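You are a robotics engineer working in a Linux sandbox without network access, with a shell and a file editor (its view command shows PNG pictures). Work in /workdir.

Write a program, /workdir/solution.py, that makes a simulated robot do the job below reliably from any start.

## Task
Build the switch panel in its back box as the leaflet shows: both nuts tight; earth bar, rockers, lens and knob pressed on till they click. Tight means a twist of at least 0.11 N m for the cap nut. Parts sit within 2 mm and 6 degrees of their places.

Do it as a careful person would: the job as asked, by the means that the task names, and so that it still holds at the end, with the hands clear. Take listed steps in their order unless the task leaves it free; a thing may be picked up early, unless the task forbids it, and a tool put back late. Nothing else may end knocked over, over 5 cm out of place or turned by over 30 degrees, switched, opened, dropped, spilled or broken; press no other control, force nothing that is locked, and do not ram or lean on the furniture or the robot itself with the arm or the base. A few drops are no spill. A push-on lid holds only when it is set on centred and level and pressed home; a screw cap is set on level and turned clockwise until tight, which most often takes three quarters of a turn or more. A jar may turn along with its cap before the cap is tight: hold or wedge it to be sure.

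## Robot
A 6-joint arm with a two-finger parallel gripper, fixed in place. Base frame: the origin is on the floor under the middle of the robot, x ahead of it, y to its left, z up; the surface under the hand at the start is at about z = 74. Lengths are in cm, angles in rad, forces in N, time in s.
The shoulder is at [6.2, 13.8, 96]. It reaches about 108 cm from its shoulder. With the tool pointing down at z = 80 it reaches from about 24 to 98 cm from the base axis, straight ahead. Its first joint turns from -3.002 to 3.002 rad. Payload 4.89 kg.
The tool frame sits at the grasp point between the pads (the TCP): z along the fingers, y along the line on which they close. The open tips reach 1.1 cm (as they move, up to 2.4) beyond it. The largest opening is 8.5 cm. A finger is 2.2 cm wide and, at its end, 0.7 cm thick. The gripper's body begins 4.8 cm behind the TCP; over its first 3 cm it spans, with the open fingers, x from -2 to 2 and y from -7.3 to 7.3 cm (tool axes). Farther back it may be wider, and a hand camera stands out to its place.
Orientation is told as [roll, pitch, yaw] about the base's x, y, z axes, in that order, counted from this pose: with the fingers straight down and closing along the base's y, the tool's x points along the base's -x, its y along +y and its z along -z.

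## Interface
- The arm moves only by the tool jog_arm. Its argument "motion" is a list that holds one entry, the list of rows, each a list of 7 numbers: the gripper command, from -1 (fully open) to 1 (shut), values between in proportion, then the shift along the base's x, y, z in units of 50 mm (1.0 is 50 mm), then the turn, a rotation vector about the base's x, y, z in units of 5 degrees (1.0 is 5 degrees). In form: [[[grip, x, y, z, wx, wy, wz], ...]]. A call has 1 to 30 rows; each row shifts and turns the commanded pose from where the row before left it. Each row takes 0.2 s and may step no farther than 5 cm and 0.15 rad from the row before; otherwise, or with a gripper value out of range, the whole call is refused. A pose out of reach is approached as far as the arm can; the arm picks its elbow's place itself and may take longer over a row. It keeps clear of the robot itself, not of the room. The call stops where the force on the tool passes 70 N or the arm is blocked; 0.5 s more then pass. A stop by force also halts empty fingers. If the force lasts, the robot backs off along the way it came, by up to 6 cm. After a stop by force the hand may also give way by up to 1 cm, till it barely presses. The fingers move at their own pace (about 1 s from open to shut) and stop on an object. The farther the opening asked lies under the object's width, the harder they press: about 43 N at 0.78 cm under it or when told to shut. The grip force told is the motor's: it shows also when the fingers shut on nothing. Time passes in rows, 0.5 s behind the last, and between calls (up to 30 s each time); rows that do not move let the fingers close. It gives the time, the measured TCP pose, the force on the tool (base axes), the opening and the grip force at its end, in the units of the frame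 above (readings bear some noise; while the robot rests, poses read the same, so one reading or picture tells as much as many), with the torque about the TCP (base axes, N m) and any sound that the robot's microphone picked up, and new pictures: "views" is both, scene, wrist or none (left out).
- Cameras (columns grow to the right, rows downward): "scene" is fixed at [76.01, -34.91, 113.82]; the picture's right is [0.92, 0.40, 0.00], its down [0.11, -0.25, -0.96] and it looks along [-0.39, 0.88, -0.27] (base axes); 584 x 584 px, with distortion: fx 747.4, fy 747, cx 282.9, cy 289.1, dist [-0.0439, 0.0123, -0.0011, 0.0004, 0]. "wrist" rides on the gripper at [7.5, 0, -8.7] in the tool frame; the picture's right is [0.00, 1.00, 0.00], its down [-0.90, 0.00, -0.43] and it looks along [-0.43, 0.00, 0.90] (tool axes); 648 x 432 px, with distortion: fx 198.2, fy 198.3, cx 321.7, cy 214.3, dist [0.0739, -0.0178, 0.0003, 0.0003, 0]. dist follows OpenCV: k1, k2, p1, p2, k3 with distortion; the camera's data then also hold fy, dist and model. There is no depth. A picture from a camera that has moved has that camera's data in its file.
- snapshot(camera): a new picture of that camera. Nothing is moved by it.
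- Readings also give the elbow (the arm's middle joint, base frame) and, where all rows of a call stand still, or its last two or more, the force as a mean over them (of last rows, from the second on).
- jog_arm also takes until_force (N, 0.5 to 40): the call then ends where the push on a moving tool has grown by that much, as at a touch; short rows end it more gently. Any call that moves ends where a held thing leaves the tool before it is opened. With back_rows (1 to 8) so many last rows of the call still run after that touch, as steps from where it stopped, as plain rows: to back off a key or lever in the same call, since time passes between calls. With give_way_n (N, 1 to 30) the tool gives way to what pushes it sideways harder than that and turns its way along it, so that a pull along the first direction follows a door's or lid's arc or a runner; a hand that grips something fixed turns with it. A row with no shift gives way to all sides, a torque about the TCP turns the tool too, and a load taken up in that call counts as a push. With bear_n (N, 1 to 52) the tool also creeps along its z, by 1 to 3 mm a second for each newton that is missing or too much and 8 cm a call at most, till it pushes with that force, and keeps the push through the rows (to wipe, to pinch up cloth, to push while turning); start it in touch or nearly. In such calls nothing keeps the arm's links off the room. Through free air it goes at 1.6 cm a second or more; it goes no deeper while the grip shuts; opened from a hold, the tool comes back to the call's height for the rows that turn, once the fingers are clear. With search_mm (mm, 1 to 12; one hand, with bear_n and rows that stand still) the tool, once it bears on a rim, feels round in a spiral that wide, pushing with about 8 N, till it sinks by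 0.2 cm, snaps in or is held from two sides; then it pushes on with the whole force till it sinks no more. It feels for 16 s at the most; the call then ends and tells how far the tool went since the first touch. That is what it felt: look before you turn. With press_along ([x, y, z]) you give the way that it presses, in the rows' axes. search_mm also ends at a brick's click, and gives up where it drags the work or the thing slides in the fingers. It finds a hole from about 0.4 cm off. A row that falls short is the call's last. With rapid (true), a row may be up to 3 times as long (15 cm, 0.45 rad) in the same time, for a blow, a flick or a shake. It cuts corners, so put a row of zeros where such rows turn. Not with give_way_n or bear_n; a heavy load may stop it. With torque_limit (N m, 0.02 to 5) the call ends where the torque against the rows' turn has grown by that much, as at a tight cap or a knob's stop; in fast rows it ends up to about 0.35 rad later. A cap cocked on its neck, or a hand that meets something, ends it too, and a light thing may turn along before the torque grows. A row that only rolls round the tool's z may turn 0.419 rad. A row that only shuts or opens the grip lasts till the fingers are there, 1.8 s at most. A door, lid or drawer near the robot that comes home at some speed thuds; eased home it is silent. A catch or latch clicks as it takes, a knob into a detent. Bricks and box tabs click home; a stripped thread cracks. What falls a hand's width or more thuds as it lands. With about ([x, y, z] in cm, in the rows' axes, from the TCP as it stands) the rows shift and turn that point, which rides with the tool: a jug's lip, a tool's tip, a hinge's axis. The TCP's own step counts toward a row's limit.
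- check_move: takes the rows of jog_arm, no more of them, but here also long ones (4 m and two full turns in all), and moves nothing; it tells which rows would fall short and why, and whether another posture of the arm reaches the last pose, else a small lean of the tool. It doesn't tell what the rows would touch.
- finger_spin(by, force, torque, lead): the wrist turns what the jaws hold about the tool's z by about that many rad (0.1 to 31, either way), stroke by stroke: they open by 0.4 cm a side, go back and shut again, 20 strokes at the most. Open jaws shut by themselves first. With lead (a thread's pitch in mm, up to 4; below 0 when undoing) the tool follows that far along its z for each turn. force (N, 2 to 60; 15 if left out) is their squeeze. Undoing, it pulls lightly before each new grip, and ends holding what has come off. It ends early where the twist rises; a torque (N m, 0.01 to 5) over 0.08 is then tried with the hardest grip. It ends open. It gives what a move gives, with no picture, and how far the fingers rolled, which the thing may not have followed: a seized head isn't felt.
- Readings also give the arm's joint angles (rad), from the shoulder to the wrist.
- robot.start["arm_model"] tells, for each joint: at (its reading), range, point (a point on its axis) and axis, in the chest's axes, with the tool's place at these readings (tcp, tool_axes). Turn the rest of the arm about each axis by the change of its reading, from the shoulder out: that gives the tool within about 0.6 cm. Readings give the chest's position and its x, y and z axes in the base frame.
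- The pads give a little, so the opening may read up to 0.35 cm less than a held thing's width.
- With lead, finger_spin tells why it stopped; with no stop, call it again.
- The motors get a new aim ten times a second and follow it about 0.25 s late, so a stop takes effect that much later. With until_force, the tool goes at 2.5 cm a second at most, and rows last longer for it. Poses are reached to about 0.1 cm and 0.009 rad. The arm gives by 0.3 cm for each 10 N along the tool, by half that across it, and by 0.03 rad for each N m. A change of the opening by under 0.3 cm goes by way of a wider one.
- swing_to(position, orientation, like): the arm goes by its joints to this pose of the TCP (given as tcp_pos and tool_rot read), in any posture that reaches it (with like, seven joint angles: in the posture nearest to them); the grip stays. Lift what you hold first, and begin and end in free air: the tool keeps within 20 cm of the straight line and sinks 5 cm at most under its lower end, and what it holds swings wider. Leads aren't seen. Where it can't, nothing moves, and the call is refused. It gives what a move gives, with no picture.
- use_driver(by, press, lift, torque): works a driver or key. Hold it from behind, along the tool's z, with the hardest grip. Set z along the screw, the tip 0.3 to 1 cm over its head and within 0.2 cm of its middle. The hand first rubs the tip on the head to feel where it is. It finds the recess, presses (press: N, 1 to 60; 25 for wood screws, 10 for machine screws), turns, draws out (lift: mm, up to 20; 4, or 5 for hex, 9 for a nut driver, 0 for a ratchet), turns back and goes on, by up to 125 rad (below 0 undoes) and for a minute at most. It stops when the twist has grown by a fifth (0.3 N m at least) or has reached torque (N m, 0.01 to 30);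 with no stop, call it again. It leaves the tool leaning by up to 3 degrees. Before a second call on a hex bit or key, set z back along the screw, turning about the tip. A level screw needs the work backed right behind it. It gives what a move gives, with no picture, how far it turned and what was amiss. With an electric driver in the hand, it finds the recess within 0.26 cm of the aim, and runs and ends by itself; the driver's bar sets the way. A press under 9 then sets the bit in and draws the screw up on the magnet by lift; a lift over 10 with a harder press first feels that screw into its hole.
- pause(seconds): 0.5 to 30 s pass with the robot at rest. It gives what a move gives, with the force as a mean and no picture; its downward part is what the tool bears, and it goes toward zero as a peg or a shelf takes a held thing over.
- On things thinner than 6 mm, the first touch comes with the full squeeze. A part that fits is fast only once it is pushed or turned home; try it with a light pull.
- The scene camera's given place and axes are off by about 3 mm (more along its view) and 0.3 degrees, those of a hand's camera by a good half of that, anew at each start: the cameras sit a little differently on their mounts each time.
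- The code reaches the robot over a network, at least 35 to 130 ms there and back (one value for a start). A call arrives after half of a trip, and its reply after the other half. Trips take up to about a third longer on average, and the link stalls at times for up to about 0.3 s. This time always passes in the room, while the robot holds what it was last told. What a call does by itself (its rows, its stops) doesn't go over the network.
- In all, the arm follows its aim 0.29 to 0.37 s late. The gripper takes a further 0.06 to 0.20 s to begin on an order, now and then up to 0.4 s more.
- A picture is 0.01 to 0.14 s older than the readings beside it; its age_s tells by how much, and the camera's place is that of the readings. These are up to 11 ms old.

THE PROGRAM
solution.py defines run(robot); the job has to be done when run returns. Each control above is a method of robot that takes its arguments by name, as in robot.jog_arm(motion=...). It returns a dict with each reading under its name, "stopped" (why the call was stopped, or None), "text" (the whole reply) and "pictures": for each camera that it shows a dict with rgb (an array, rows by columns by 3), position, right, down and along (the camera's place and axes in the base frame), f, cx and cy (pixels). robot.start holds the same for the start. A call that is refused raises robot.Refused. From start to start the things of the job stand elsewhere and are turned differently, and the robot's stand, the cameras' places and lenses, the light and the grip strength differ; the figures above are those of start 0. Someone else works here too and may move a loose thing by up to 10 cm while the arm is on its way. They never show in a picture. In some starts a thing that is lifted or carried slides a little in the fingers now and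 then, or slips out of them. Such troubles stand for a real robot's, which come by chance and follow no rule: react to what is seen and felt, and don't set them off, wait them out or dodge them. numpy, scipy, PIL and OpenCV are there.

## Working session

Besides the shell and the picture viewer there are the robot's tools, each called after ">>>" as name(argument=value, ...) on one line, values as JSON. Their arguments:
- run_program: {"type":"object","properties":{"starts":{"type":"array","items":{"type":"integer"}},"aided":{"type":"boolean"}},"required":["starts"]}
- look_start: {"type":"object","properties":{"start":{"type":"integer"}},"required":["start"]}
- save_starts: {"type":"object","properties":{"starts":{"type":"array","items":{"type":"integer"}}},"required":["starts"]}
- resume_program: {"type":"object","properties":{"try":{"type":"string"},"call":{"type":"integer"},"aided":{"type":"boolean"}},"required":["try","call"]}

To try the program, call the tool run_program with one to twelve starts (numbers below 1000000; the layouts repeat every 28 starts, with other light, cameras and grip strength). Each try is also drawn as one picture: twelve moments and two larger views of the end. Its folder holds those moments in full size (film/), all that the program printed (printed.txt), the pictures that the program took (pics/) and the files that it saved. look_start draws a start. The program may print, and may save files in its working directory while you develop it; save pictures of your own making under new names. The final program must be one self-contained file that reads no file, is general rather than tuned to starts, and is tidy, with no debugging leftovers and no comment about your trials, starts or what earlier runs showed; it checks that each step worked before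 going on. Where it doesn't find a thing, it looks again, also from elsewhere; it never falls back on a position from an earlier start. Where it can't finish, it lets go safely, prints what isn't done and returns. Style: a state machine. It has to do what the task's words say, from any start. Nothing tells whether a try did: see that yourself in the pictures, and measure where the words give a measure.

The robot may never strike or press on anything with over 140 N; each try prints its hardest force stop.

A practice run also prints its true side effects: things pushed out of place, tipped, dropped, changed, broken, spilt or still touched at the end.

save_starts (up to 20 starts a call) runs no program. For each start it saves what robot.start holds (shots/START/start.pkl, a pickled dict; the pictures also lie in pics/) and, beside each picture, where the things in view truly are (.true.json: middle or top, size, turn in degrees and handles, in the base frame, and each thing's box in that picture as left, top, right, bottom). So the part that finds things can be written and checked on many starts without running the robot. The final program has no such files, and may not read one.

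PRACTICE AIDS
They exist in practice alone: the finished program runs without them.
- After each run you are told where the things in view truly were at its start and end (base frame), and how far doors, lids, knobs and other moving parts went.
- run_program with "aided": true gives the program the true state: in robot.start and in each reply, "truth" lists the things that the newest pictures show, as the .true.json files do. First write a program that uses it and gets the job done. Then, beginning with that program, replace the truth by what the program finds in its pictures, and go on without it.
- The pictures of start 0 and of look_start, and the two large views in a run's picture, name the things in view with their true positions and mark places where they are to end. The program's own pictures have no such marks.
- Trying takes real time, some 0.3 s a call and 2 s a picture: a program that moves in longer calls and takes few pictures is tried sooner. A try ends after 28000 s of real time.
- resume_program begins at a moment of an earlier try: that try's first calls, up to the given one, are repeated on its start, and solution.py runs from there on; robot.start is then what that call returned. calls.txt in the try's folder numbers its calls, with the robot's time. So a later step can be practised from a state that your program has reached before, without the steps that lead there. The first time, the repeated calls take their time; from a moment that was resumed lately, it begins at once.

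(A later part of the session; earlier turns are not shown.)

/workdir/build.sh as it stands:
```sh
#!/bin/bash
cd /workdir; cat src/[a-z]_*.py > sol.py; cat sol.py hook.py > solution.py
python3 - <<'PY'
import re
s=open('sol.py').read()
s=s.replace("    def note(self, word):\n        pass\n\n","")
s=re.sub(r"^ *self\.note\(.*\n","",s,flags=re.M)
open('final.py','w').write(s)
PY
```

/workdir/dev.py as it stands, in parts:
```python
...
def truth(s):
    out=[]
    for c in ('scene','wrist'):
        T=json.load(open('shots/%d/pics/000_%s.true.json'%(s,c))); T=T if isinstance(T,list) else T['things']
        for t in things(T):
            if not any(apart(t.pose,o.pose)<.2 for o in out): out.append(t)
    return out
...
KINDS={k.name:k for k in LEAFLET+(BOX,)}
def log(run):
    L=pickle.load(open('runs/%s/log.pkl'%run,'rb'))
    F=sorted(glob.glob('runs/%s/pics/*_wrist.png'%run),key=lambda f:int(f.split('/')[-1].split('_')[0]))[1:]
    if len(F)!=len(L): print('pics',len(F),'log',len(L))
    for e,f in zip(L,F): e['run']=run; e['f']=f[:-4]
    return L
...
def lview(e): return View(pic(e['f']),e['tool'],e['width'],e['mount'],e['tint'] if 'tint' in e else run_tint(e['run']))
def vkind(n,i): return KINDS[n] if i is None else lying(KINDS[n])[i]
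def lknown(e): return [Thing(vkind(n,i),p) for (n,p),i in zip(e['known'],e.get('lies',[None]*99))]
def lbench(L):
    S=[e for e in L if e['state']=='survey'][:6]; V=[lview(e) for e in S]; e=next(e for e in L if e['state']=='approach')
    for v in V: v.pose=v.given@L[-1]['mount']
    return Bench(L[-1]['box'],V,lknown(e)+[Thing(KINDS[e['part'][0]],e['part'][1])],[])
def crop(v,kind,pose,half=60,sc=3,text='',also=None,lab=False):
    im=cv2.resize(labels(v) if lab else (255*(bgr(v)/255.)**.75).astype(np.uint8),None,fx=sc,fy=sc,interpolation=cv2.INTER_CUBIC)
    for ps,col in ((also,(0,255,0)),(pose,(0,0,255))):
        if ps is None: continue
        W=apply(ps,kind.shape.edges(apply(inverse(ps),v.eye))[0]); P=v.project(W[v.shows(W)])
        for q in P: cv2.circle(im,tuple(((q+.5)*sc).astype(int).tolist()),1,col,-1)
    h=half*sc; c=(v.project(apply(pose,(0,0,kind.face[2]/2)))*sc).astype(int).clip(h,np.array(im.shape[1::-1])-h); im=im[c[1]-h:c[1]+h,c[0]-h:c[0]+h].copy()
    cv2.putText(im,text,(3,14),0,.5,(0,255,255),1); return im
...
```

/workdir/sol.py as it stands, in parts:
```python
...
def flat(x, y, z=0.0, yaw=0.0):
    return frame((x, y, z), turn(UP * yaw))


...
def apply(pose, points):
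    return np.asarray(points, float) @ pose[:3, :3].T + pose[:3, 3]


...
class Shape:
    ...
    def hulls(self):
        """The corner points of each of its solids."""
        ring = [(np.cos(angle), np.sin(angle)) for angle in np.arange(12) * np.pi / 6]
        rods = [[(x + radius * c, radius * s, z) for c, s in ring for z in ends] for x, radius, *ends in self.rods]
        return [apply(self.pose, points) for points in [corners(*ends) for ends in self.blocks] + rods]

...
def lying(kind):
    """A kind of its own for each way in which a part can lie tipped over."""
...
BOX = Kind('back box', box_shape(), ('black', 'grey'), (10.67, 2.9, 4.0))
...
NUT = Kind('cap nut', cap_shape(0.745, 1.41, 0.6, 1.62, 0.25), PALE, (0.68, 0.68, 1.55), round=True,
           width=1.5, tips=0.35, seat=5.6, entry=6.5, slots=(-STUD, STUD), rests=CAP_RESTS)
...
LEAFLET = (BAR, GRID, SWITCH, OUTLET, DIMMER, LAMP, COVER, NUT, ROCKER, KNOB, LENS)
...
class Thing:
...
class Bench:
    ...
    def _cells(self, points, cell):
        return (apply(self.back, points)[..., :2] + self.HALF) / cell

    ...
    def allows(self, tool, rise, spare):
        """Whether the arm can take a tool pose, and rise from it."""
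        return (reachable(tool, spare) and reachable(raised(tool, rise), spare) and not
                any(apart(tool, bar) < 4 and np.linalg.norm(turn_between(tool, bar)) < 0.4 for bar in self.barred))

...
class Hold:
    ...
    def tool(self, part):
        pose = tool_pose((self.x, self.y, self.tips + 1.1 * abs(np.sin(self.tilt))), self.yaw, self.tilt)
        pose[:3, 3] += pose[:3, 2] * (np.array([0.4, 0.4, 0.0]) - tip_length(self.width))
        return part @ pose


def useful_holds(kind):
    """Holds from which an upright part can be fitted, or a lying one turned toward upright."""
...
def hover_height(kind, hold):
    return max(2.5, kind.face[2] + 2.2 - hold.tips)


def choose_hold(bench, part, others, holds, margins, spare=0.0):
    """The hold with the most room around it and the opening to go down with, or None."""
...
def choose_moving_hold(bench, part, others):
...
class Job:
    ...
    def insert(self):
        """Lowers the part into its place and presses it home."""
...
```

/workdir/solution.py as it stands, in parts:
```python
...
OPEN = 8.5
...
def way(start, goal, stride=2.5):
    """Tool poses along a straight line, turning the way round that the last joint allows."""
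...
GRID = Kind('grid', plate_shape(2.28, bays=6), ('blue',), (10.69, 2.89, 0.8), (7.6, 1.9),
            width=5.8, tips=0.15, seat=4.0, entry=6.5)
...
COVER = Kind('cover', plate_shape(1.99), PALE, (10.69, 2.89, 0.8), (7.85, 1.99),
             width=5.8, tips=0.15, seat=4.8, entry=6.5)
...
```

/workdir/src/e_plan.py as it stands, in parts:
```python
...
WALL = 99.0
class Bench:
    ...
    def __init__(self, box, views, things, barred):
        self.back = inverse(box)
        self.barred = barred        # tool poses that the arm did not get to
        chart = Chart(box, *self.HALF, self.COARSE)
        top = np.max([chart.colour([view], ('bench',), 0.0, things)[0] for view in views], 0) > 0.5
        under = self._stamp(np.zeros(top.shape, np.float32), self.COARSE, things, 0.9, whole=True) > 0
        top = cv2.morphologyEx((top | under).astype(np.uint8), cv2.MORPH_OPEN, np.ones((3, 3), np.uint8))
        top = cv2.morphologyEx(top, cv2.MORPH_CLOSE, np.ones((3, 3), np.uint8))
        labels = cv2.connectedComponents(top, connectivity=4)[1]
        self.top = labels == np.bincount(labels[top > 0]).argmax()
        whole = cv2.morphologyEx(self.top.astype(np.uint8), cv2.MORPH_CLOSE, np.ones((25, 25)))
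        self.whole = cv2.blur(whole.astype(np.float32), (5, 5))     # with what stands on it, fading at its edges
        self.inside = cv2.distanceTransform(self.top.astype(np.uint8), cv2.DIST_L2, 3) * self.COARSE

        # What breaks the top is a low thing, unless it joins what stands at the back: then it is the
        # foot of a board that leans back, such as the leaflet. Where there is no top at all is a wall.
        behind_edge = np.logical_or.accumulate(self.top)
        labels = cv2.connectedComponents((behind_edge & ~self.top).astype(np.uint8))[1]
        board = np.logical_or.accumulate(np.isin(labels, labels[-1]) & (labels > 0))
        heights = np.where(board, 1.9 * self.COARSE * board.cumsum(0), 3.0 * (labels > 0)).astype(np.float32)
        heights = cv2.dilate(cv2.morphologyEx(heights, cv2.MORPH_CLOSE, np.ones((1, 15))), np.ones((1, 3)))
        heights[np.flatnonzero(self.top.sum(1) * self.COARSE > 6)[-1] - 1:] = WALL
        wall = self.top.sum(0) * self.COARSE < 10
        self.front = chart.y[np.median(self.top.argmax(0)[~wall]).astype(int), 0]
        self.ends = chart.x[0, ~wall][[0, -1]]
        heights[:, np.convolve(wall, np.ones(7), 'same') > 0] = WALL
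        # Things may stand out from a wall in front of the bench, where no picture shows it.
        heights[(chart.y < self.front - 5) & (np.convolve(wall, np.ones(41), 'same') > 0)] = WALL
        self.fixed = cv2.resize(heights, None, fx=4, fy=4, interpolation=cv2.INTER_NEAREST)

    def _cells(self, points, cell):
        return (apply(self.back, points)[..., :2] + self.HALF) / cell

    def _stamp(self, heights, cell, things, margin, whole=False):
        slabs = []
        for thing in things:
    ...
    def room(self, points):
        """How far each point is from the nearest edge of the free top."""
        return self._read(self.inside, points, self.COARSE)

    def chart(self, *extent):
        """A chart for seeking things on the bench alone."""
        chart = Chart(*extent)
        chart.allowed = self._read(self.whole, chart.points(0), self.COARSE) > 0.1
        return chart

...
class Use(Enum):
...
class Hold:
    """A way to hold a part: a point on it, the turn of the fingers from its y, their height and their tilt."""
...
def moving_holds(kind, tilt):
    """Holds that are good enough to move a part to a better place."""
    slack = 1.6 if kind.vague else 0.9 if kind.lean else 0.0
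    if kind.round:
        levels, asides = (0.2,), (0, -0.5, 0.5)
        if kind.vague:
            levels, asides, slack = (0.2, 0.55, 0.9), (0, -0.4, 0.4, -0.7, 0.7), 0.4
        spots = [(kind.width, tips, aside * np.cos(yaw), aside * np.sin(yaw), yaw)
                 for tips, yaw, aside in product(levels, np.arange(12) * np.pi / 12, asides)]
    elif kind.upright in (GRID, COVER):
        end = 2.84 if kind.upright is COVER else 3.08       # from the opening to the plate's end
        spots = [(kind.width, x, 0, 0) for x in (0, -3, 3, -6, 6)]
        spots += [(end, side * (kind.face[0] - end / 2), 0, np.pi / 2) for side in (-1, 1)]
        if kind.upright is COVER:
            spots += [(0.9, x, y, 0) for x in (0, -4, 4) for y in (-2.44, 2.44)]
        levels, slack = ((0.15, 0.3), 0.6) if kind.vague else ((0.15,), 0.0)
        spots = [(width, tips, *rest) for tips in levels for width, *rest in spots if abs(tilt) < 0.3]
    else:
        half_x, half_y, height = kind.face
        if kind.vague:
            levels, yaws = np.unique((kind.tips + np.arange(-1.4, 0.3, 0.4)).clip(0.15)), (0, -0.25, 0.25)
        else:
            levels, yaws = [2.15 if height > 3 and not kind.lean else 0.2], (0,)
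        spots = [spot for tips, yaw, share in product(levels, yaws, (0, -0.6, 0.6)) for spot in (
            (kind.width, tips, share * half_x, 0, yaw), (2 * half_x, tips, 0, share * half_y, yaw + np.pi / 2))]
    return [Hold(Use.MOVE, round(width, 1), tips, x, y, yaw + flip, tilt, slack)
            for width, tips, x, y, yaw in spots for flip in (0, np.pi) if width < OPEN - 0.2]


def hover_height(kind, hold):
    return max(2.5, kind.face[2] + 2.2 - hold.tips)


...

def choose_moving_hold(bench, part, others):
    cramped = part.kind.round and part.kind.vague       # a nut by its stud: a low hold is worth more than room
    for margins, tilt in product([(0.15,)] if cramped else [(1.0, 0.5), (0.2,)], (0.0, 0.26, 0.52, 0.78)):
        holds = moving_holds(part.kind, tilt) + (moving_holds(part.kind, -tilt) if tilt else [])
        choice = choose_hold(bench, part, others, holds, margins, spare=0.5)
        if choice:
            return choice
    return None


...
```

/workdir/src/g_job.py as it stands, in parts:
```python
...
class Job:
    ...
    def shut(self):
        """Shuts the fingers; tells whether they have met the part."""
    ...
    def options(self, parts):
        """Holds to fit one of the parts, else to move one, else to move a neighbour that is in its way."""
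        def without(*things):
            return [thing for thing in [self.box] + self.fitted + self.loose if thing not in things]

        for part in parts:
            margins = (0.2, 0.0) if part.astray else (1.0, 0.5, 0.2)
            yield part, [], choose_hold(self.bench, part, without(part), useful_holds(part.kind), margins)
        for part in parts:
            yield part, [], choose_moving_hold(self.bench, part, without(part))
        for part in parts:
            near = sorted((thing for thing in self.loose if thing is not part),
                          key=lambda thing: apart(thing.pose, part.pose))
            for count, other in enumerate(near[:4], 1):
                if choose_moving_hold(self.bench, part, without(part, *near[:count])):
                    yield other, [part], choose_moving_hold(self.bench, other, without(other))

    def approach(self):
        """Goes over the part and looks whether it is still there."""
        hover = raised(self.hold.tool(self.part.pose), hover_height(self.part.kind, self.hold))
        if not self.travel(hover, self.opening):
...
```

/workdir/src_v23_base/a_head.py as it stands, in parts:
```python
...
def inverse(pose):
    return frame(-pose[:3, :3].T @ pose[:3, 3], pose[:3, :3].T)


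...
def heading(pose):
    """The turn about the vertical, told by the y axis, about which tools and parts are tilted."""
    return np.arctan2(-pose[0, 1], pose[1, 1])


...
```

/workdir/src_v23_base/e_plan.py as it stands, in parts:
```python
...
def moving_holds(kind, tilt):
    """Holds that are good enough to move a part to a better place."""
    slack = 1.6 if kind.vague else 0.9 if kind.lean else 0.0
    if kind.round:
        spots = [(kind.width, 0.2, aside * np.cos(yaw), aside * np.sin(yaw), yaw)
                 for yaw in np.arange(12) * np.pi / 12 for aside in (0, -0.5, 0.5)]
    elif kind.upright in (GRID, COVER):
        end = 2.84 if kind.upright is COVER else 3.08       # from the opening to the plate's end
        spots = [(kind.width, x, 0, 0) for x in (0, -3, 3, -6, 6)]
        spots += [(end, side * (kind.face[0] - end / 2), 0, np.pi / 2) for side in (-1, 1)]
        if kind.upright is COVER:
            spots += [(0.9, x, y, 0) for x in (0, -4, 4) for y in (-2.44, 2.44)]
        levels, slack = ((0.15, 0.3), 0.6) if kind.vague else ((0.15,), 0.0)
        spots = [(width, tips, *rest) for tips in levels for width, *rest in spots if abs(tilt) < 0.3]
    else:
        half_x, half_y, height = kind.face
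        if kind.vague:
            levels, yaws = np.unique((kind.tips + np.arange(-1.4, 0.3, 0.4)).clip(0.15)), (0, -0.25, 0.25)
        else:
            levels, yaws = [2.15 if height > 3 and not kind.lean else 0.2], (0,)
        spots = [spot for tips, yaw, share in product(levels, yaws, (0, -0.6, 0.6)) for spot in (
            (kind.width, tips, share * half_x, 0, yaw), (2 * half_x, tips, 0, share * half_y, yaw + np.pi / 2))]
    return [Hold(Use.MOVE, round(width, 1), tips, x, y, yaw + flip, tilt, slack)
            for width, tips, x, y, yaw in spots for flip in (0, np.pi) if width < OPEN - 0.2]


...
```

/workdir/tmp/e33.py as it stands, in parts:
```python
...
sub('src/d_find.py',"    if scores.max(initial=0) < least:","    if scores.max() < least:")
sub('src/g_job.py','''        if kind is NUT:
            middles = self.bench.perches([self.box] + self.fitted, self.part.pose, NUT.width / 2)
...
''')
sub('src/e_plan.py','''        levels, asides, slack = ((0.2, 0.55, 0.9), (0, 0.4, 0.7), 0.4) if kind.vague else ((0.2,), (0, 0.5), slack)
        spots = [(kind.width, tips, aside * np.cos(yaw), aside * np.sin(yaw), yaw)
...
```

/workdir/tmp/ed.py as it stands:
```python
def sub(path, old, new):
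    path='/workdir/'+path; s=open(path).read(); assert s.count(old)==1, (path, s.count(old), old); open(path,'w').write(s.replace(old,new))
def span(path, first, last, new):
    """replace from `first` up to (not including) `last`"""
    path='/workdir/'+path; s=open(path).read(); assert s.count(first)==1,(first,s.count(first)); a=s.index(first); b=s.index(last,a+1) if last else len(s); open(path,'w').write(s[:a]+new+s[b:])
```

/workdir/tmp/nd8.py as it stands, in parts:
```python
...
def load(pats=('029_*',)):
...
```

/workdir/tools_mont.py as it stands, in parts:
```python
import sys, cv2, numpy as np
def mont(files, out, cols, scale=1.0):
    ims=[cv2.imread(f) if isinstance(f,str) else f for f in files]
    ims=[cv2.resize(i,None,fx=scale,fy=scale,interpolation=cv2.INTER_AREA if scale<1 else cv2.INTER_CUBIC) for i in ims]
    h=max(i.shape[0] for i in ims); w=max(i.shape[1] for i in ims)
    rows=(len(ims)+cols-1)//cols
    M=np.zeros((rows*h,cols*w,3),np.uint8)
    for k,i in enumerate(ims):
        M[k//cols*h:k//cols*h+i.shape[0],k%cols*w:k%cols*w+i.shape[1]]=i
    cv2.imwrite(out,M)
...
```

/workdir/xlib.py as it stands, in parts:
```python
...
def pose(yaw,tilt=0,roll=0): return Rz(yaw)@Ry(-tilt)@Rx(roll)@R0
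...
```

View /workdir/runs/030_start213/film.png

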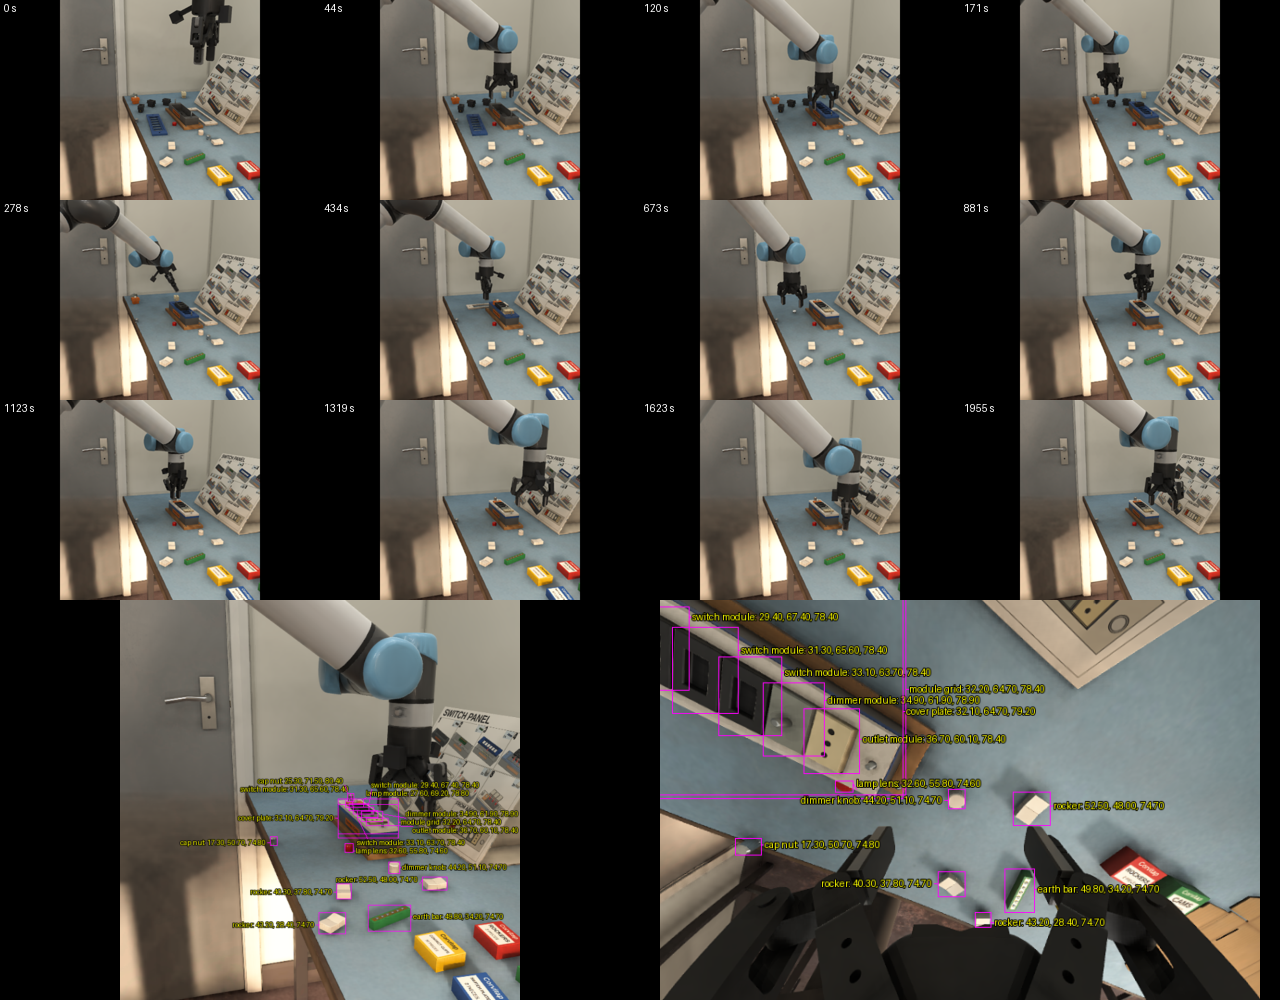

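```bash
cd /workdir && cat dev.py && cat tmp/show.py && python3 - <<'PY'
import pickle, numpy as np
np.set_printoptions(suppress=True, linewidth=200)
L=pickle.load(open('runs/030_start213/log.pkl','rb'))
for e in L:
    if e['n'] in range(33,60) or e['n'] in range(225,235) or e['n'] in range(440,512):
        B=np.linalg.inv(e['box'])
        print(e['n'], e['state'], e['part'] and (e['part'][0], (B@e['part'][1])[:3,3].round(1)), [(B@p)[:3,3].round(1) for n,p in e['known'] if n=='cap nut'])
PY
```

```text
import json,glob,pickle,cv2,numpy as np,time
import sol
from sol import *
from tools_mont import mont
CAM_IN_TOOL=None
def pic(f):
    d=json.load(open(f+'.json')); d['rgb']=cv2.imread(f+'.png')[...,::-1].copy(); return d
def mount_nominal(s):
    st=pickle.load(open('shots/%d/start.pkl'%(s%28),'rb')); v=View(st['pictures']['wrist'])
    T=frame(st['tcp_pos'],Rotation.from_euler('xyz',st['tool_rot']).as_matrix()@HAND_DOWN); return inverse(T)@v.given
def view(f,s,width=8.5,mount=np.eye(4)):
    v=View(pic(f),None,width,mount); v.tool=v.given@inverse(mount_nominal(s)); return v
def survey_files(s): return [f[:-4] for f in sorted(glob.glob('runs/008_start%d/pics/*_wrist.png'%s))][1:]
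SS=(2,3,5,8,14,15,19,20,22,23,25,26)
NAMES={'dimmer module':DIMMER,'earth bar':BAR,'lamp module':LAMP,'rocker':ROCKER,'switch module':SWITCH,'lamp lens':LENS,'cap nut':NUT,'outlet module':OUTLET,'dimmer knob':KNOB,'module grid':GRID,'cover plate':COVER}
def things(T): return [Thing(NAMES[t['name']],flat(*t['centre'][:2],t['foot_top_z'][0],np.radians(t['yaw']))) for t in T]
def truth(s):
    out=[]
    for c in ('scene','wrist'):
        T=json.load(open('shots/%d/pics/000_%s.true.json'%(s,c))); T=T if isinstance(T,list) else T['things']
        for t in things(T):
            if not any(apart(t.pose,o.pose)<.2 for o in out): out.append(t)
    return out
PAL=dict(bench=(90,140,190),white=(255,255,255),cream=(255,240,120),grey=(130,130,130),black=(0,0,0),blue=(0,0,255),orange=(255,130,0),red=(255,0,0),green=(0,180,0),brass=(150,255,0),wood=(140,80,20))
def labels(v):
    o=sum(v.colour(n)[...,None]*np.array(c) for n,c in PAL.items())+(1-v.colour(*PAL))[...,None].clip(0)*np.array((255,0,255))
    return o[...,::-1].clip(0,255).astype(np.uint8)
def bgr(v): return v.image[...,::-1].astype(np.uint8).copy()
KINDS={k.name:k for k in LEAFLET+(BOX,)}
def log(run):
    L=pickle.load(open('runs/%s/log.pkl'%run,'rb'))
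    F=sorted(glob.glob('runs/%s/pics/*_wrist.png'%run),key=lambda f:int(f.split('/')[-1].split('_')[0]))[1:]
    if len(F)!=len(L): print('pics',len(F),'log',len(L))
    for e,f in zip(L,F): e['run']=run; e['f']=f[:-4]
    return L
TINT={}
def run_tint(run):
    if run not in TINT:
        F=sorted(glob.glob('runs/%s/pics/*_wrist.png'%run),key=lambda f:int(f.split('/')[-1].split('_')[0]))
        v=View(pic(F[1][:-4])); v.colour('bench'); TINT[run]=v.tint
    return TINT[run]
def lview(e): return View(pic(e['f']),e['tool'],e['width'],e['mount'],e['tint'] if 'tint' in e else run_tint(e['run']))
def vkind(n,i): return KINDS[n] if i is None else lying(KINDS[n])[i]
def lknown(e): return [Thing(vkind(n,i),p) for (n,p),i in zip(e['known'],e.get('lies',[None]*99))]
def lbench(L):
    S=[e for e in L if e['state']=='survey'][:6]; V=[lview(e) for e in S]; e=next(e for e in L if e['state']=='approach')
    for v in V: v.pose=v.given@L[-1]['mount']
    return Bench(L[-1]['box'],V,lknown(e)+[Thing(KINDS[e['part'][0]],e['part'][1])],[])
def crop(v,kind,pose,half=60,sc=3,text='',also=None,lab=False):
    im=cv2.resize(labels(v) if lab else (255*(bgr(v)/255.)**.75).astype(np.uint8),None,fx=sc,fy=sc,interpolation=cv2.INTER_CUBIC)
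    for ps,col in ((also,(0,255,0)),(pose,(0,0,255))):
        if ps is None: continue
        W=apply(ps,kind.shape.edges(apply(inverse(ps),v.eye))[0]); P=v.project(W[v.shows(W)])
        for q in P: cv2.circle(im,tuple(((q+.5)*sc).astype(int).tolist()),1,col,-1)
    h=half*sc; c=(v.project(apply(pose,(0,0,kind.face[2]/2)))*sc).astype(int).clip(h,np.array(im.shape[1::-1])-h); im=im[c[1]-h:c[1]+h,c[0]-h:c[0]+h].copy()
    cv2.putText(im,text,(3,14),0,.5,(0,255,255),1); return im
def dd(a,b):
    d=inverse(a)@b; return '%s %s'%(d[:3,3].round(2),np.degrees(Rotation.from_matrix(d[:3,:3]).as_rotvec()).round(1))
np.set_printoptions(suppress=True,linewidth=200)
def true_of(e,kind,near):
    T=[t for t in (e['truth'] or []) if NAMES.get(t['name']) is kind]
    return min(T,key=lambda t:np.linalg.norm(np.array(t['centre'])-near),default=None)
def tline(e,k,p):
    c=apply(p,(0,0,k.height/2)); t=true_of(e,k,c)
    if not t: return 'no truth'
    return 'true d%s yaw%+.0f tilt %s'%((p[:3,:3].T@(np.array(t['centre'])-c)).round(2),np.degrees(wrap(np.radians(t['yaw'])-heading(p),np.pi)),t['tilt'])
ON_BENCH=(0,1,5)
_B={}
def mview(e):
    if e['run'] not in _B: _B[e['run']]=lbench(log(e['run']))
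    return _B[e['run']].mark(lview(e))
import sys; sys.path.insert(0,'.')
from dev import *
L=log(sys.argv[1]); o=[]; a,b=int(sys.argv[2]),int(sys.argv[3]); half=int(sys.argv[4]) if len(sys.argv)>4 else 110
for e in L:
    if a<=e['n']<=b and e['part'] and e['state']!='survey':
        v=lview(e); k=KINDS[e['part'][0]]; p=e['part'][1] if e['held'] is None else v.tool@e['held']
        if e['state'] in('release','check'): p=e['box']@flat(e['slot'],0,k.seat)
        B=inverse(e['box'])@e['tool']
        print(e['n'],e['state'],k.name,tline(e,k,p),'w%.2f'%e['width'],'tool',B[:3,3].round(1),'x',B[:3,0].round(2))
        o+=[crop(v,k,p,half,max(1,170//half),'%d'%e['n'])]
mont(o[:18],'tmp/m.png',6 if half<150 else 4,1)
33 survey None []
36 approach ('grid', array([  4.1, -13.1,   0. ])) [array([22. ,  1.4,  0. ]), array([ -0.7, -20.4,   0. ])]
40 grasp ('grid', array([  4.1, -13.3,   0. ])) [array([22. ,  1.4,  0. ]), array([ -0.7, -20.4,   0. ])]
42 gripped ('grid', array([  4.1, -13.2,   0. ])) [array([22. ,  1.4,  0. ]), array([ -0.7, -20.4,   0. ])]
45 carry ('grid', array([  4.1, -13.2,   0. ])) [array([22. ,  1.4,  0. ]), array([ -0.7, -20.4,   0. ])]
52 release ('grid', array([-0.,  0.,  4.])) [array([22. ,  1.4,  0. ]), array([ -0.7, -20.4,   0. ])]
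55 approach ('switch', array([-13.3, -16. ,   0. ])) [array([22. ,  1.4,  0. ]), array([ -0.7, -20.4,   0. ])]
59 grasp ('switch', array([-13.3, -15.9,   0. ])) [array([22. ,  1.4,  0. ]), array([ -0.7, -20.4,   0. ])]
228 release ('cover', array([-0. ,  0. ,  4.8])) [array([22. ,  1.4,  0. ]), array([ -0.7, -20.4,   0. ])]
231 approach ('cap nut', array([22. ,  1.4,  0. ])) [array([ -0.7, -20.4,   0. ])]
440 examine ('cap nut', array([-10.2,   9.7,   0. ])) [array([ -0.7, -20.4,   0. ])]
443 examine ('cap nut', array([-10.2,   9.7,   0. ])) [array([ -0.7, -20.4,   0. ])]
446 approach ('cap nut', array([-10.3,  10.1,   0. ])) [array([ -0.7, -20.4,   0. ])]
451 grasp ('cap nut', array([-10.3,  10. ,   0. ])) [array([ -0.7, -20.4,   0. ])]
453 gripped ('cap nut', array([-10.3,  10.1,   0. ])) [array([ -0.7, -20.4,   0. ])]
456 carry ('cap nut', array([-10.3,  10.1,   0. ])) [array([ -0.7, -20.4,   0. ])]
475 survey None [array([-9.6,  0. ,  5.6]), array([ -0.7, -20.4,   0. ])]
478 survey None [array([-9.6,  0. ,  5.6]), array([ -0.7, -20.4,   0. ])]
481 survey None [array([-9.6,  0. ,  5.6]), array([ -0.7, -20.4,   0. ])]
484 survey None [array([-9.6,  0. ,  5.6]), array([ -0.7, -20.4,   0. ])]
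487 survey None [array([-9.6,  0. ,  5.6]), array([ -0.7, -20.4,   0. ])]
490 survey None [array([-9.6,  0. ,  5.6]), array([ -0.7, -20.4,   0. ])]
493 examine ('cap nut', array([ 23.5, -12.5,   0. ])) [array([-9.6,  0. ,  5.6])]
496 examine ('cap nut', array([ 23.5, -12.5,   0. ])) [array([-9.6,  0. ,  5.6])]
499 examine ('cap nut', array([ 23.5, -12.5,   0. ])) [array([-9.6,  0. ,  5.6])]
500 examine ('cap nut', array([ 23.5, -12.5,   0. ])) [array([-9.6,  0. ,  5.6])]
503 search ('cap nut', array([ 23.5, -12.5,   0. ])) [array([-9.6,  0. ,  5.6])]
506 search ('cap nut', array([ 23.5, -12.5,   0. ])) [array([-9.6,  0. ,  5.6])]
509 search ('cap nut', array([ 23.5, -12.5,   0. ])) [array([-9.6,  0. ,  5.6])]
510 search ('cap nut', array([ 23.5, -12.5,   0. ])) [array([-9.6,  0. ,  5.6])]
```

```bash
cd /workdir && cat > tmp/edge1.py <<'PY'
import sys; sys.path.insert(0,'.')
from dev import *
print([(t.kind.name,t.pose[:2,3].round(1)) for t in truth(17) if t.kind is NUT])
L=log('030_start213')
b=lbench(L)
print('front',b.front,'ends',b.ends)
e=next(e for e in L if e['n']==456)
K=lknown(e); nut=[t for t in K if t.kind is NUT][0]; others=[t for t in K if t is not nut]
for m in (1.0,.5,.2): print(m, choose_hold(b,nut,others,useful_holds(NUT),(m,)))
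H=b.fixed
c=b._cells(nut.pose[:3,3],b.FINE).round().astype(int)
w=H[c[1]-80:c[1]+80,c[0]-120:c[0]+120]
im=cv2.applyColorMap((w.clip(0,6)*42).astype(np.uint8),cv2.COLORMAP_JET)[::-1]
top=cv2.resize(b.top.astype(np.uint8)*255,None,fx=4,fy=4,interpolation=0)[c[1]-80:c[1]+80,c[0]-120:c[0]+120][::-1]
S=[e for e in L if e['state']=='survey'][:6]
v=lview(S[1])
a=crop(v,NUT,nut.pose,80,2); l=crop(v,NUT,nut.pose,80,2,lab=True)
cv2.imwrite('tmp/m.png',np.hstack([cv2.resize(im,None,fx=2,fy=2,interpolation=0),cv2.resize(cv2.cvtColor(top,8),None,fx=2,fy=2,interpolation=0),a,l]))
print([b.allows(h.tool(nut.pose),hover_height(NUT,h),0) for h in useful_holds(NUT)])
PY
python3 tmp/edge1.py; sed -n '/^def reachable/,/^def [a-z]*(/p;/^def posture/,/^$/p' src/a_head.py
```

```text
[('cap nut', array([48.8, 50.2])), ('cap nut', array([17.3, 50.7]))]
front -20.400000000000084 ends [-44.   63.6]
1.0 None
0.5 None
0.2 None
[True, True, True, True, True, True, True, True, True, True, True, True, True, True, True, True, True, True, True, np.False_, True, True, True, True]
def posture(tool):
    """How far the arm is stretched at a tool pose, and the angles of its first and last joints."""
    wrist = wrist_frame(tool)
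    link, side = wrist[:3, :2].T
    return (np.linalg.norm(apply(wrist, (-10, -13.35, 0)) - SHOULDER), np.arctan2(-side[0], side[1]),
            np.arctan2(link @ tool[:3, 1], -link @ tool[:3, 0]))

def reachable(tool, spare=0.0):
    stretch, _, last = posture(tool)
    return 22 < stretch < 81.1 - spare and abs(last) < 3.0 - 0.1 * spare


def way(start, goal, stride=2.5):
```

View /workdir/tmp/m.png

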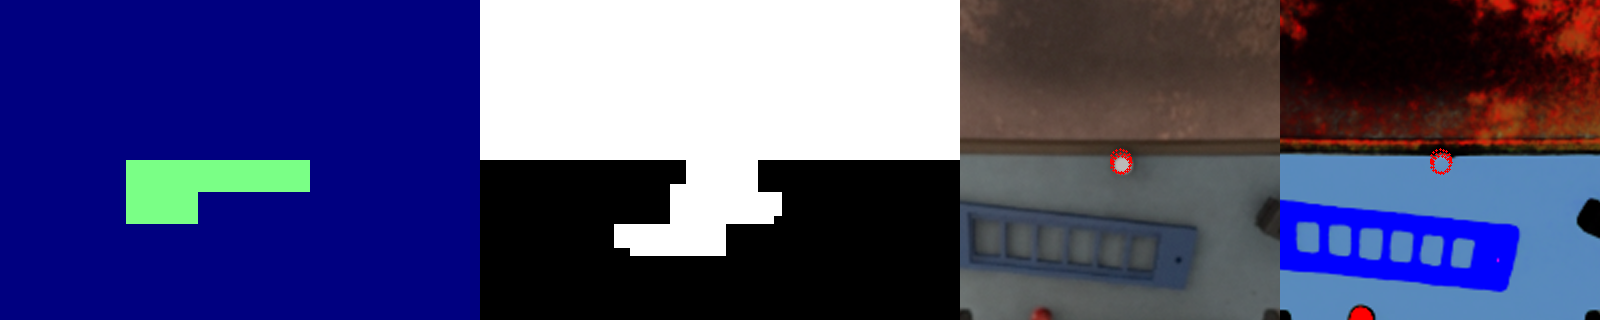

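```bash
cd /workdir && cp -r src src_v24 && cat > tmp/e40.py <<'PY'
from ed import *
span('src/e_plan.py', "        # What breaks the top is a low thing", "        heights[:, np.convolve(wall",
'''        wall = self.top.sum(0) * self.COARSE < 10
        self.front = chart.y[np.median(self.top.argmax(0)[~wall]).astype(int), 0]
        self.ends = chart.x[0, ~wall][[0, -1]]

        # What breaks the top is a low thing, unless it joins what stands at the back: then it is the
        # foot of a board that leans back, such as the leaflet. Where there is no top at all is a wall.
        behind_edge = np.logical_or.accumulate(self.top & (chart.y > self.front))
        labels = cv2.connectedComponents((behind_edge & ~self.top).astype(np.uint8))[1]
        board = np.logical_or.accumulate(np.isin(labels, labels[-1]) & (labels > 0))
        heights = np.where(board, 1.9 * self.COARSE * board.cumsum(0), 3.0 * (labels > 0)).astype(np.float32)
        heights = cv2.dilate(cv2.morphologyEx(heights, cv2.MORPH_CLOSE, np.ones((1, 15))), np.ones((1, 3)))
        heights[np.flatnonzero(self.top.sum(1) * self.COARSE > 6)[-1] - 1:] = WALL
''')
PY
(cd tmp && python3 e40.py) && ./build.sh && cp safe_026.py solution.py && python3 tmp/edge1.py && sed -n '/^def hand_points/,/^def reachable/p' src/a_head.py && cat > tmp/nr1.py <<'PY'
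import sys; sys.path.insert(0,'.')
from dev import *
L=log('030_start208'); b=lbench(L)
e=[e for e in L if e['state']=='examine'][-1]
print(e['n'], e['lie'], (inverse(e['box'])@e['part'][1]).round(2), np.degrees(heading(inverse(e['box'])@e['part'][1])))
for e in L:
    if e['state']=='approach' and 259<e['n']<265: print([(n,i,np.degrees(heading(inverse(e['box'])@p)).round()) for (n,p),i in zip(e['known'],e['lies']) if n=='cap nut'])
PY
python3 tmp/nr1.py
```

```text
[('cap nut', array([48.8, 50.2])), ('cap nut', array([17.3, 50.7]))]
front -20.400000000000084 ends [-44.   63.6]
1.0 (Hold(use=<Use.FIT: 1>, width=1.5, tips=0.35, x=0.0, y=0.0, yaw=np.float64(1.832595714594046), tilt=0.0, slack=0.0), 3.1)
0.5 (Hold(use=<Use.FIT: 1>, width=1.5, tips=0.35, x=0.0, y=0.0, yaw=np.float64(1.832595714594046), tilt=0.0, slack=0.0), 3.1)
0.2 (Hold(use=<Use.FIT: 1>, width=1.5, tips=0.35, x=0.0, y=0.0, yaw=np.float64(1.832595714594046), tilt=0.0, slack=0.0), 3.1)
[True, True, True, True, True, True, True, True, True, True, True, True, True, True, True, True, True, True, True, np.False_, True, True, True, True]
def hand_points(*widths):
    """Points on the hand, in the tool frame, with the fingers at each of these openings."""
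    return np.vstack([skin(BODY_BLOCKS, 1.5)] + [skin(finger_blocks(width), 0.6) for width in set(widths)])


SHOULDER = np.array([6.1, 0.0, 96.0])
WRIST_POINTS = skin([block(8.0, 4.0, -4.0, 4.0, x=-7.5)], 2.0)


def wrist_frame(tool):
    """The pose of the link behind the hand: its x points to the hand, its y along the axes of the arm's big joints."""
    wrist = tool[:3, 3] - 24.2 * tool[:3, 2]
    x, y = (wrist - SHOULDER)[:2]
    first = np.arctan2(y, x) - np.arcsin(13.35 / max(np.hypot(x, y), 13.4))
    side = np.array([-np.sin(first), np.cos(first), 0.0])
    link = np.cross(tool[:3, 2], side)
    link /= np.linalg.norm(link)
    return frame(wrist, np.c_[link, side, np.cross(link, side)])


def posture(tool):
    """How far the arm is stretched at a tool pose, and the angles of its first and last joints."""
    wrist = wrist_frame(tool)
    link, side = wrist[:3, :2].T
    return (np.linalg.norm(apply(wrist, (-10, -13.35, 0)) - SHOULDER), np.arctan2(-side[0], side[1]),
            np.arctan2(link @ tool[:3, 1], -link @ tool[:3, 0]))


def with_wrist(tool, points):
    """Points of the tool frame and points on the link behind the hand, in the base frame."""
    return np.vstack([apply(tool, points), apply(wrist_frame(tool), WRIST_POINTS)])


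def reachable(tool, spare=0.0):
428 None [[ 1.    0.    0.   -4.46]
 [ 0.    1.    0.    4.98]
 [ 0.    0.    1.    0.  ]
 [ 0.    0.    0.    1.  ]] -4.326213173552417e-15
[('cap nut', 0, np.float64(-171.0))]
```

```bash
cd /workdir && cat > tmp/room1.py <<'PY'
import sys; sys.path.insert(0,'.')
from dev import *
import sol
from multiprocessing import Pool
L=log('030_start208'); b=lbench(L); box=L[-1]['box']
steps=[(k,s) for k in LEAFLET for s in k.slots]
def fitted(kind):
    out=[Thing(BOX,box)]
    for k,s in steps:
        if k is kind: break
        out.append(Thing(k,box@flat(s,0,k.seat)))
    return out
def one(a):
    name,i,seed=a; up=KINDS[name]; k=vkind(name,i); rng=np.random.default_rng(seed); others=fitted(up)
    yaw=rng.uniform(0,2*np.pi); side=rng.choice(4,p=[.35,.35,.15,.15]); gap=rng.uniform(0,1.0)
    P=apply(flat(0,0,0,yaw),np.vstack(k.shape.hulls())); P=P[P[:,2]<1.3]
    if side<2: s=(-1,1)[side]; u=rng.uniform(-11,11); v=s*(4.09+gap+(-s*P[:,1]).max())
    else: s=(-1,1)[side-2]; v=rng.uniform(-3,3); u=s*(12.5+gap+(-s*P[:,0]).max())
    part=Thing(k,box@flat(u,v,0,yaw))
    if choose_hold(b,part,others,useful_holds(k),(1.0,.5,.2)): return 'U'
    if choose_moving_hold(b,part,others): return 'M'
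    if hasattr(sol,'choose_cramped_hold') and sol.choose_cramped_hold(b,part,others): return 'C'
    return '-'
if __name__=='__main__':
    with Pool() as p:
        for up in LEAFLET:
            if not up.rests or up.name in ('outlet','dimmer','lamp'): continue
            for i in [None]+list(range(len(lying(up)))):
                r=Counter(p.map(one,[(up.name,i,s) for s in range(24)]))
                print(up.name,i,up.rests[i] if i is not None else '',dict(sorted(r.items())),flush=True)
PY
nproc; time python3 tmp/room1.py
```

```text
2
earth bar None  {'M': 8, 'U': 16}
earth bar 0 (90, 90) {'-': 4, 'M': 17, 'U': 3}
earth bar 1 (90, 180) {'-': 2, 'M': 15, 'U': 7}
switch None  {'M': 10, 'U': 14}
switch 0 (90, 69) {'M': 17, 'U': 7}
switch 1 (90, 103) {'-': 1, 'M': 19, 'U': 4}
switch 2 (0, 83) {'M': 21, 'U': 3}
switch 3 (0, 180) {'M': 16, 'U': 8}
cap nut None  {'-': 2, 'M': 15, 'U': 7}
cap nut 0 (0, 90) {'-': 7, 'M': 15, 'U': 2}
cap nut 1 (0, 180) {'-': 2, 'M': 7, 'U': 15}
rocker None  {'M': 22, 'U': 2}
rocker 0 (90, 34) {'-': 1, 'M': 22, 'U': 1}
rocker 1 (0, 90) {'-': 2, 'M': 22}
rocker 2 (90, 90) {'-': 7, 'M': 16, 'U': 1}
rocker 3 (0, 180) {'M': 17, 'U': 7}
knob None  {'-': 1, 'M': 13, 'U': 10}
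knob 0 (0, 90) {'-': 7, 'M': 15, 'U': 2}
knob 1 (0, 180) {'-': 1, 'M': 6, 'U': 17}
lens None  {'-': 2, 'M': 12, 'U': 10}
lens 0 (0, 90) {'-': 6, 'M': 18}
lens 1 (0, 180) {'-': 2, 'M': 6, 'U': 16}
real	0m48.739s
user	1m22.778s
sys	0m0.157s
```

```bash
cd /workdir && cat > tmp/e41.py <<'PY'
from ed import *
span('src/e_plan.py', "        levels, asides = (0.2,), (0, -0.5, 0.5)", "    elif kind.upright in (GRID, COVER):",
'''        spots = [(kind.width, 0.2, aside * np.cos(yaw), aside * np.sin(yaw), yaw)
                 for yaw in np.arange(12) * np.pi / 12 for aside in (0, -0.5, 0.5)]
''')
sub('src/e_plan.py', "def hover_height(kind, hold):", '''def cramped_holds(kind, tilt):
    """Holds from any side and far off the middle, for a part with little room. It may turn as the fingers shut."""
    half, levels, holds = np.array(kind.face[:2]), (0.2, 0.55, 0.9) if kind.vague else (0.2,), []
    least = kind.width - 0.4 if kind.round else 2 * half.min() - 0.9
    for tips, yaw, aside in product(levels, np.arange(24) * np.pi / 12, (0, -0.4, 0.4, -0.7, 0.7)):
        width = kind.width if kind.round else round(2 * half @ np.abs([np.sin(yaw), np.cos(yaw)]), 1)
        holds.append(Hold(Use.MOVE, width, tips, aside * np.cos(yaw), aside * np.sin(yaw), yaw, tilt, width - least))
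    return [hold for hold in holds if hold.width < OPEN - 0.2]


def hover_height(kind, hold):''')
span('src/e_plan.py', "def choose_moving_hold(", "        choice = choose_hold(bench, part, others, holds, margins, spare=0.5)",
'''def choose_moving_hold(bench, part, others, cramped=False):
    cramped = cramped or part.kind.round and part.kind.vague        # a nut by its stud
    holds_of, spaces = (cramped_holds, [(0.15,)]) if cramped else (moving_holds, [(1.0, 0.5), (0.2,)])
    for margins, tilt in product(spaces, (0.0, 0.26, 0.52, 0.78)):
        holds = holds_of(part.kind, tilt) + (holds_of(part.kind, -tilt) if tilt else [])
''')
sub('src/g_job.py', '''                    yield other, [part], choose_moving_hold(self.bench, other, without(other))
''', '''                    yield other, [part], choose_moving_hold(self.bench, other, without(other))
        for part in parts:
            if part.kind.rests:
                yield part, [], choose_moving_hold(self.bench, part, without(part), cramped=True)
''')
sub('src/g_job.py', '"""Holds to fit one of the parts, else to move one, else to move a neighbour that is in its way."""',
 '"""Holds to fit one of the parts, else to move one or a neighbour that is in its way, else any on one."""')
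PY
(cd tmp && python3 e41.py) && ./build.sh && cp safe_026.py solution.py && sed -i "s/if hasattr(sol,'choose_cramped_hold') and sol.choose_cramped_hold(b,part,others)/if choose_moving_hold(b,part,others,True)/" tmp/room1.py && time python3 tmp/room1.py
```

```text
earth bar None  {'M': 8, 'U': 16}
earth bar 0 (90, 90) {'-': 4, 'M': 17, 'U': 3}
earth bar 1 (90, 180) {'-': 2, 'M': 15, 'U': 7}
switch None  {'M': 10, 'U': 14}
switch 0 (90, 69) {'M': 17, 'U': 7}
switch 1 (90, 103) {'-': 1, 'M': 19, 'U': 4}
switch 2 (0, 83) {'M': 21, 'U': 3}
switch 3 (0, 180) {'M': 16, 'U': 8}
cap nut None  {'C': 2, 'M': 15, 'U': 7}
cap nut 0 (0, 90) {'C': 7, 'M': 15, 'U': 2}
cap nut 1 (0, 180) {'C': 2, 'M': 7, 'U': 15}
rocker None  {'M': 22, 'U': 2}
rocker 0 (90, 34) {'C': 1, 'M': 22, 'U': 1}
rocker 1 (0, 90) {'C': 2, 'M': 22}
rocker 2 (90, 90) {'C': 7, 'M': 16, 'U': 1}
rocker 3 (0, 180) {'M': 17, 'U': 7}
knob None  {'C': 1, 'M': 13, 'U': 10}
knob 0 (0, 90) {'C': 7, 'M': 15, 'U': 2}
knob 1 (0, 180) {'C': 1, 'M': 6, 'U': 17}
lens None  {'C': 2, 'M': 12, 'U': 10}
lens 0 (0, 90) {'C': 6, 'M': 18}
lens 1 (0, 180) {'C': 2, 'M': 6, 'U': 16}
real	0m53.164s
user	1m30.065s
sys	0m0.208s
```

```bash
cd /workdir && cat > tmp/room2.py <<'PY'
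import sys; sys.path.insert(0,'.'); sys.path.insert(0,'tmp')
from room1 import *
for name,i in (('earth bar',0),('earth bar',1),('switch',1)):
  for seed in range(24):
    if one((name,i,seed))=='-':
        k=vkind(name,i); rng=np.random.default_rng(seed)
        yaw=rng.uniform(0,2*np.pi); side=rng.choice(4,p=[.35,.35,.15,.15]); gap=rng.uniform(0,1.0)
        print(name,i,np.round(k.face,2),'yaw %.0f side %d gap %.2f'%(np.degrees(yaw),side,gap), rng.uniform(-11,11))
PY
python3 tmp/room2.py
```

```text
earth bar 0 [0.71 3.6  1.26] yaw 184 side 3 gap 0.14 9.870287837019365
earth bar 0 [0.71 3.6  1.26] yaw 94 side 0 gap 0.81 -8.977849273027868
earth bar 0 [0.71 3.6  1.26] yaw 101 side 1 gap 0.12 0.4973837378165147
earth bar 0 [0.71 3.6  1.26] yaw 281 side 1 gap 0.71 -9.039846795711403
earth bar 1 [0.63 3.6  1.42] yaw 101 side 1 gap 0.12 0.4973837378165147
earth bar 1 [0.63 3.6  1.42] yaw 281 side 1 gap 0.71 -9.039846795711403
switch 1 [2.01 1.26 4.35] yaw 204 side 1 gap 0.09 -3.3422498904081
```

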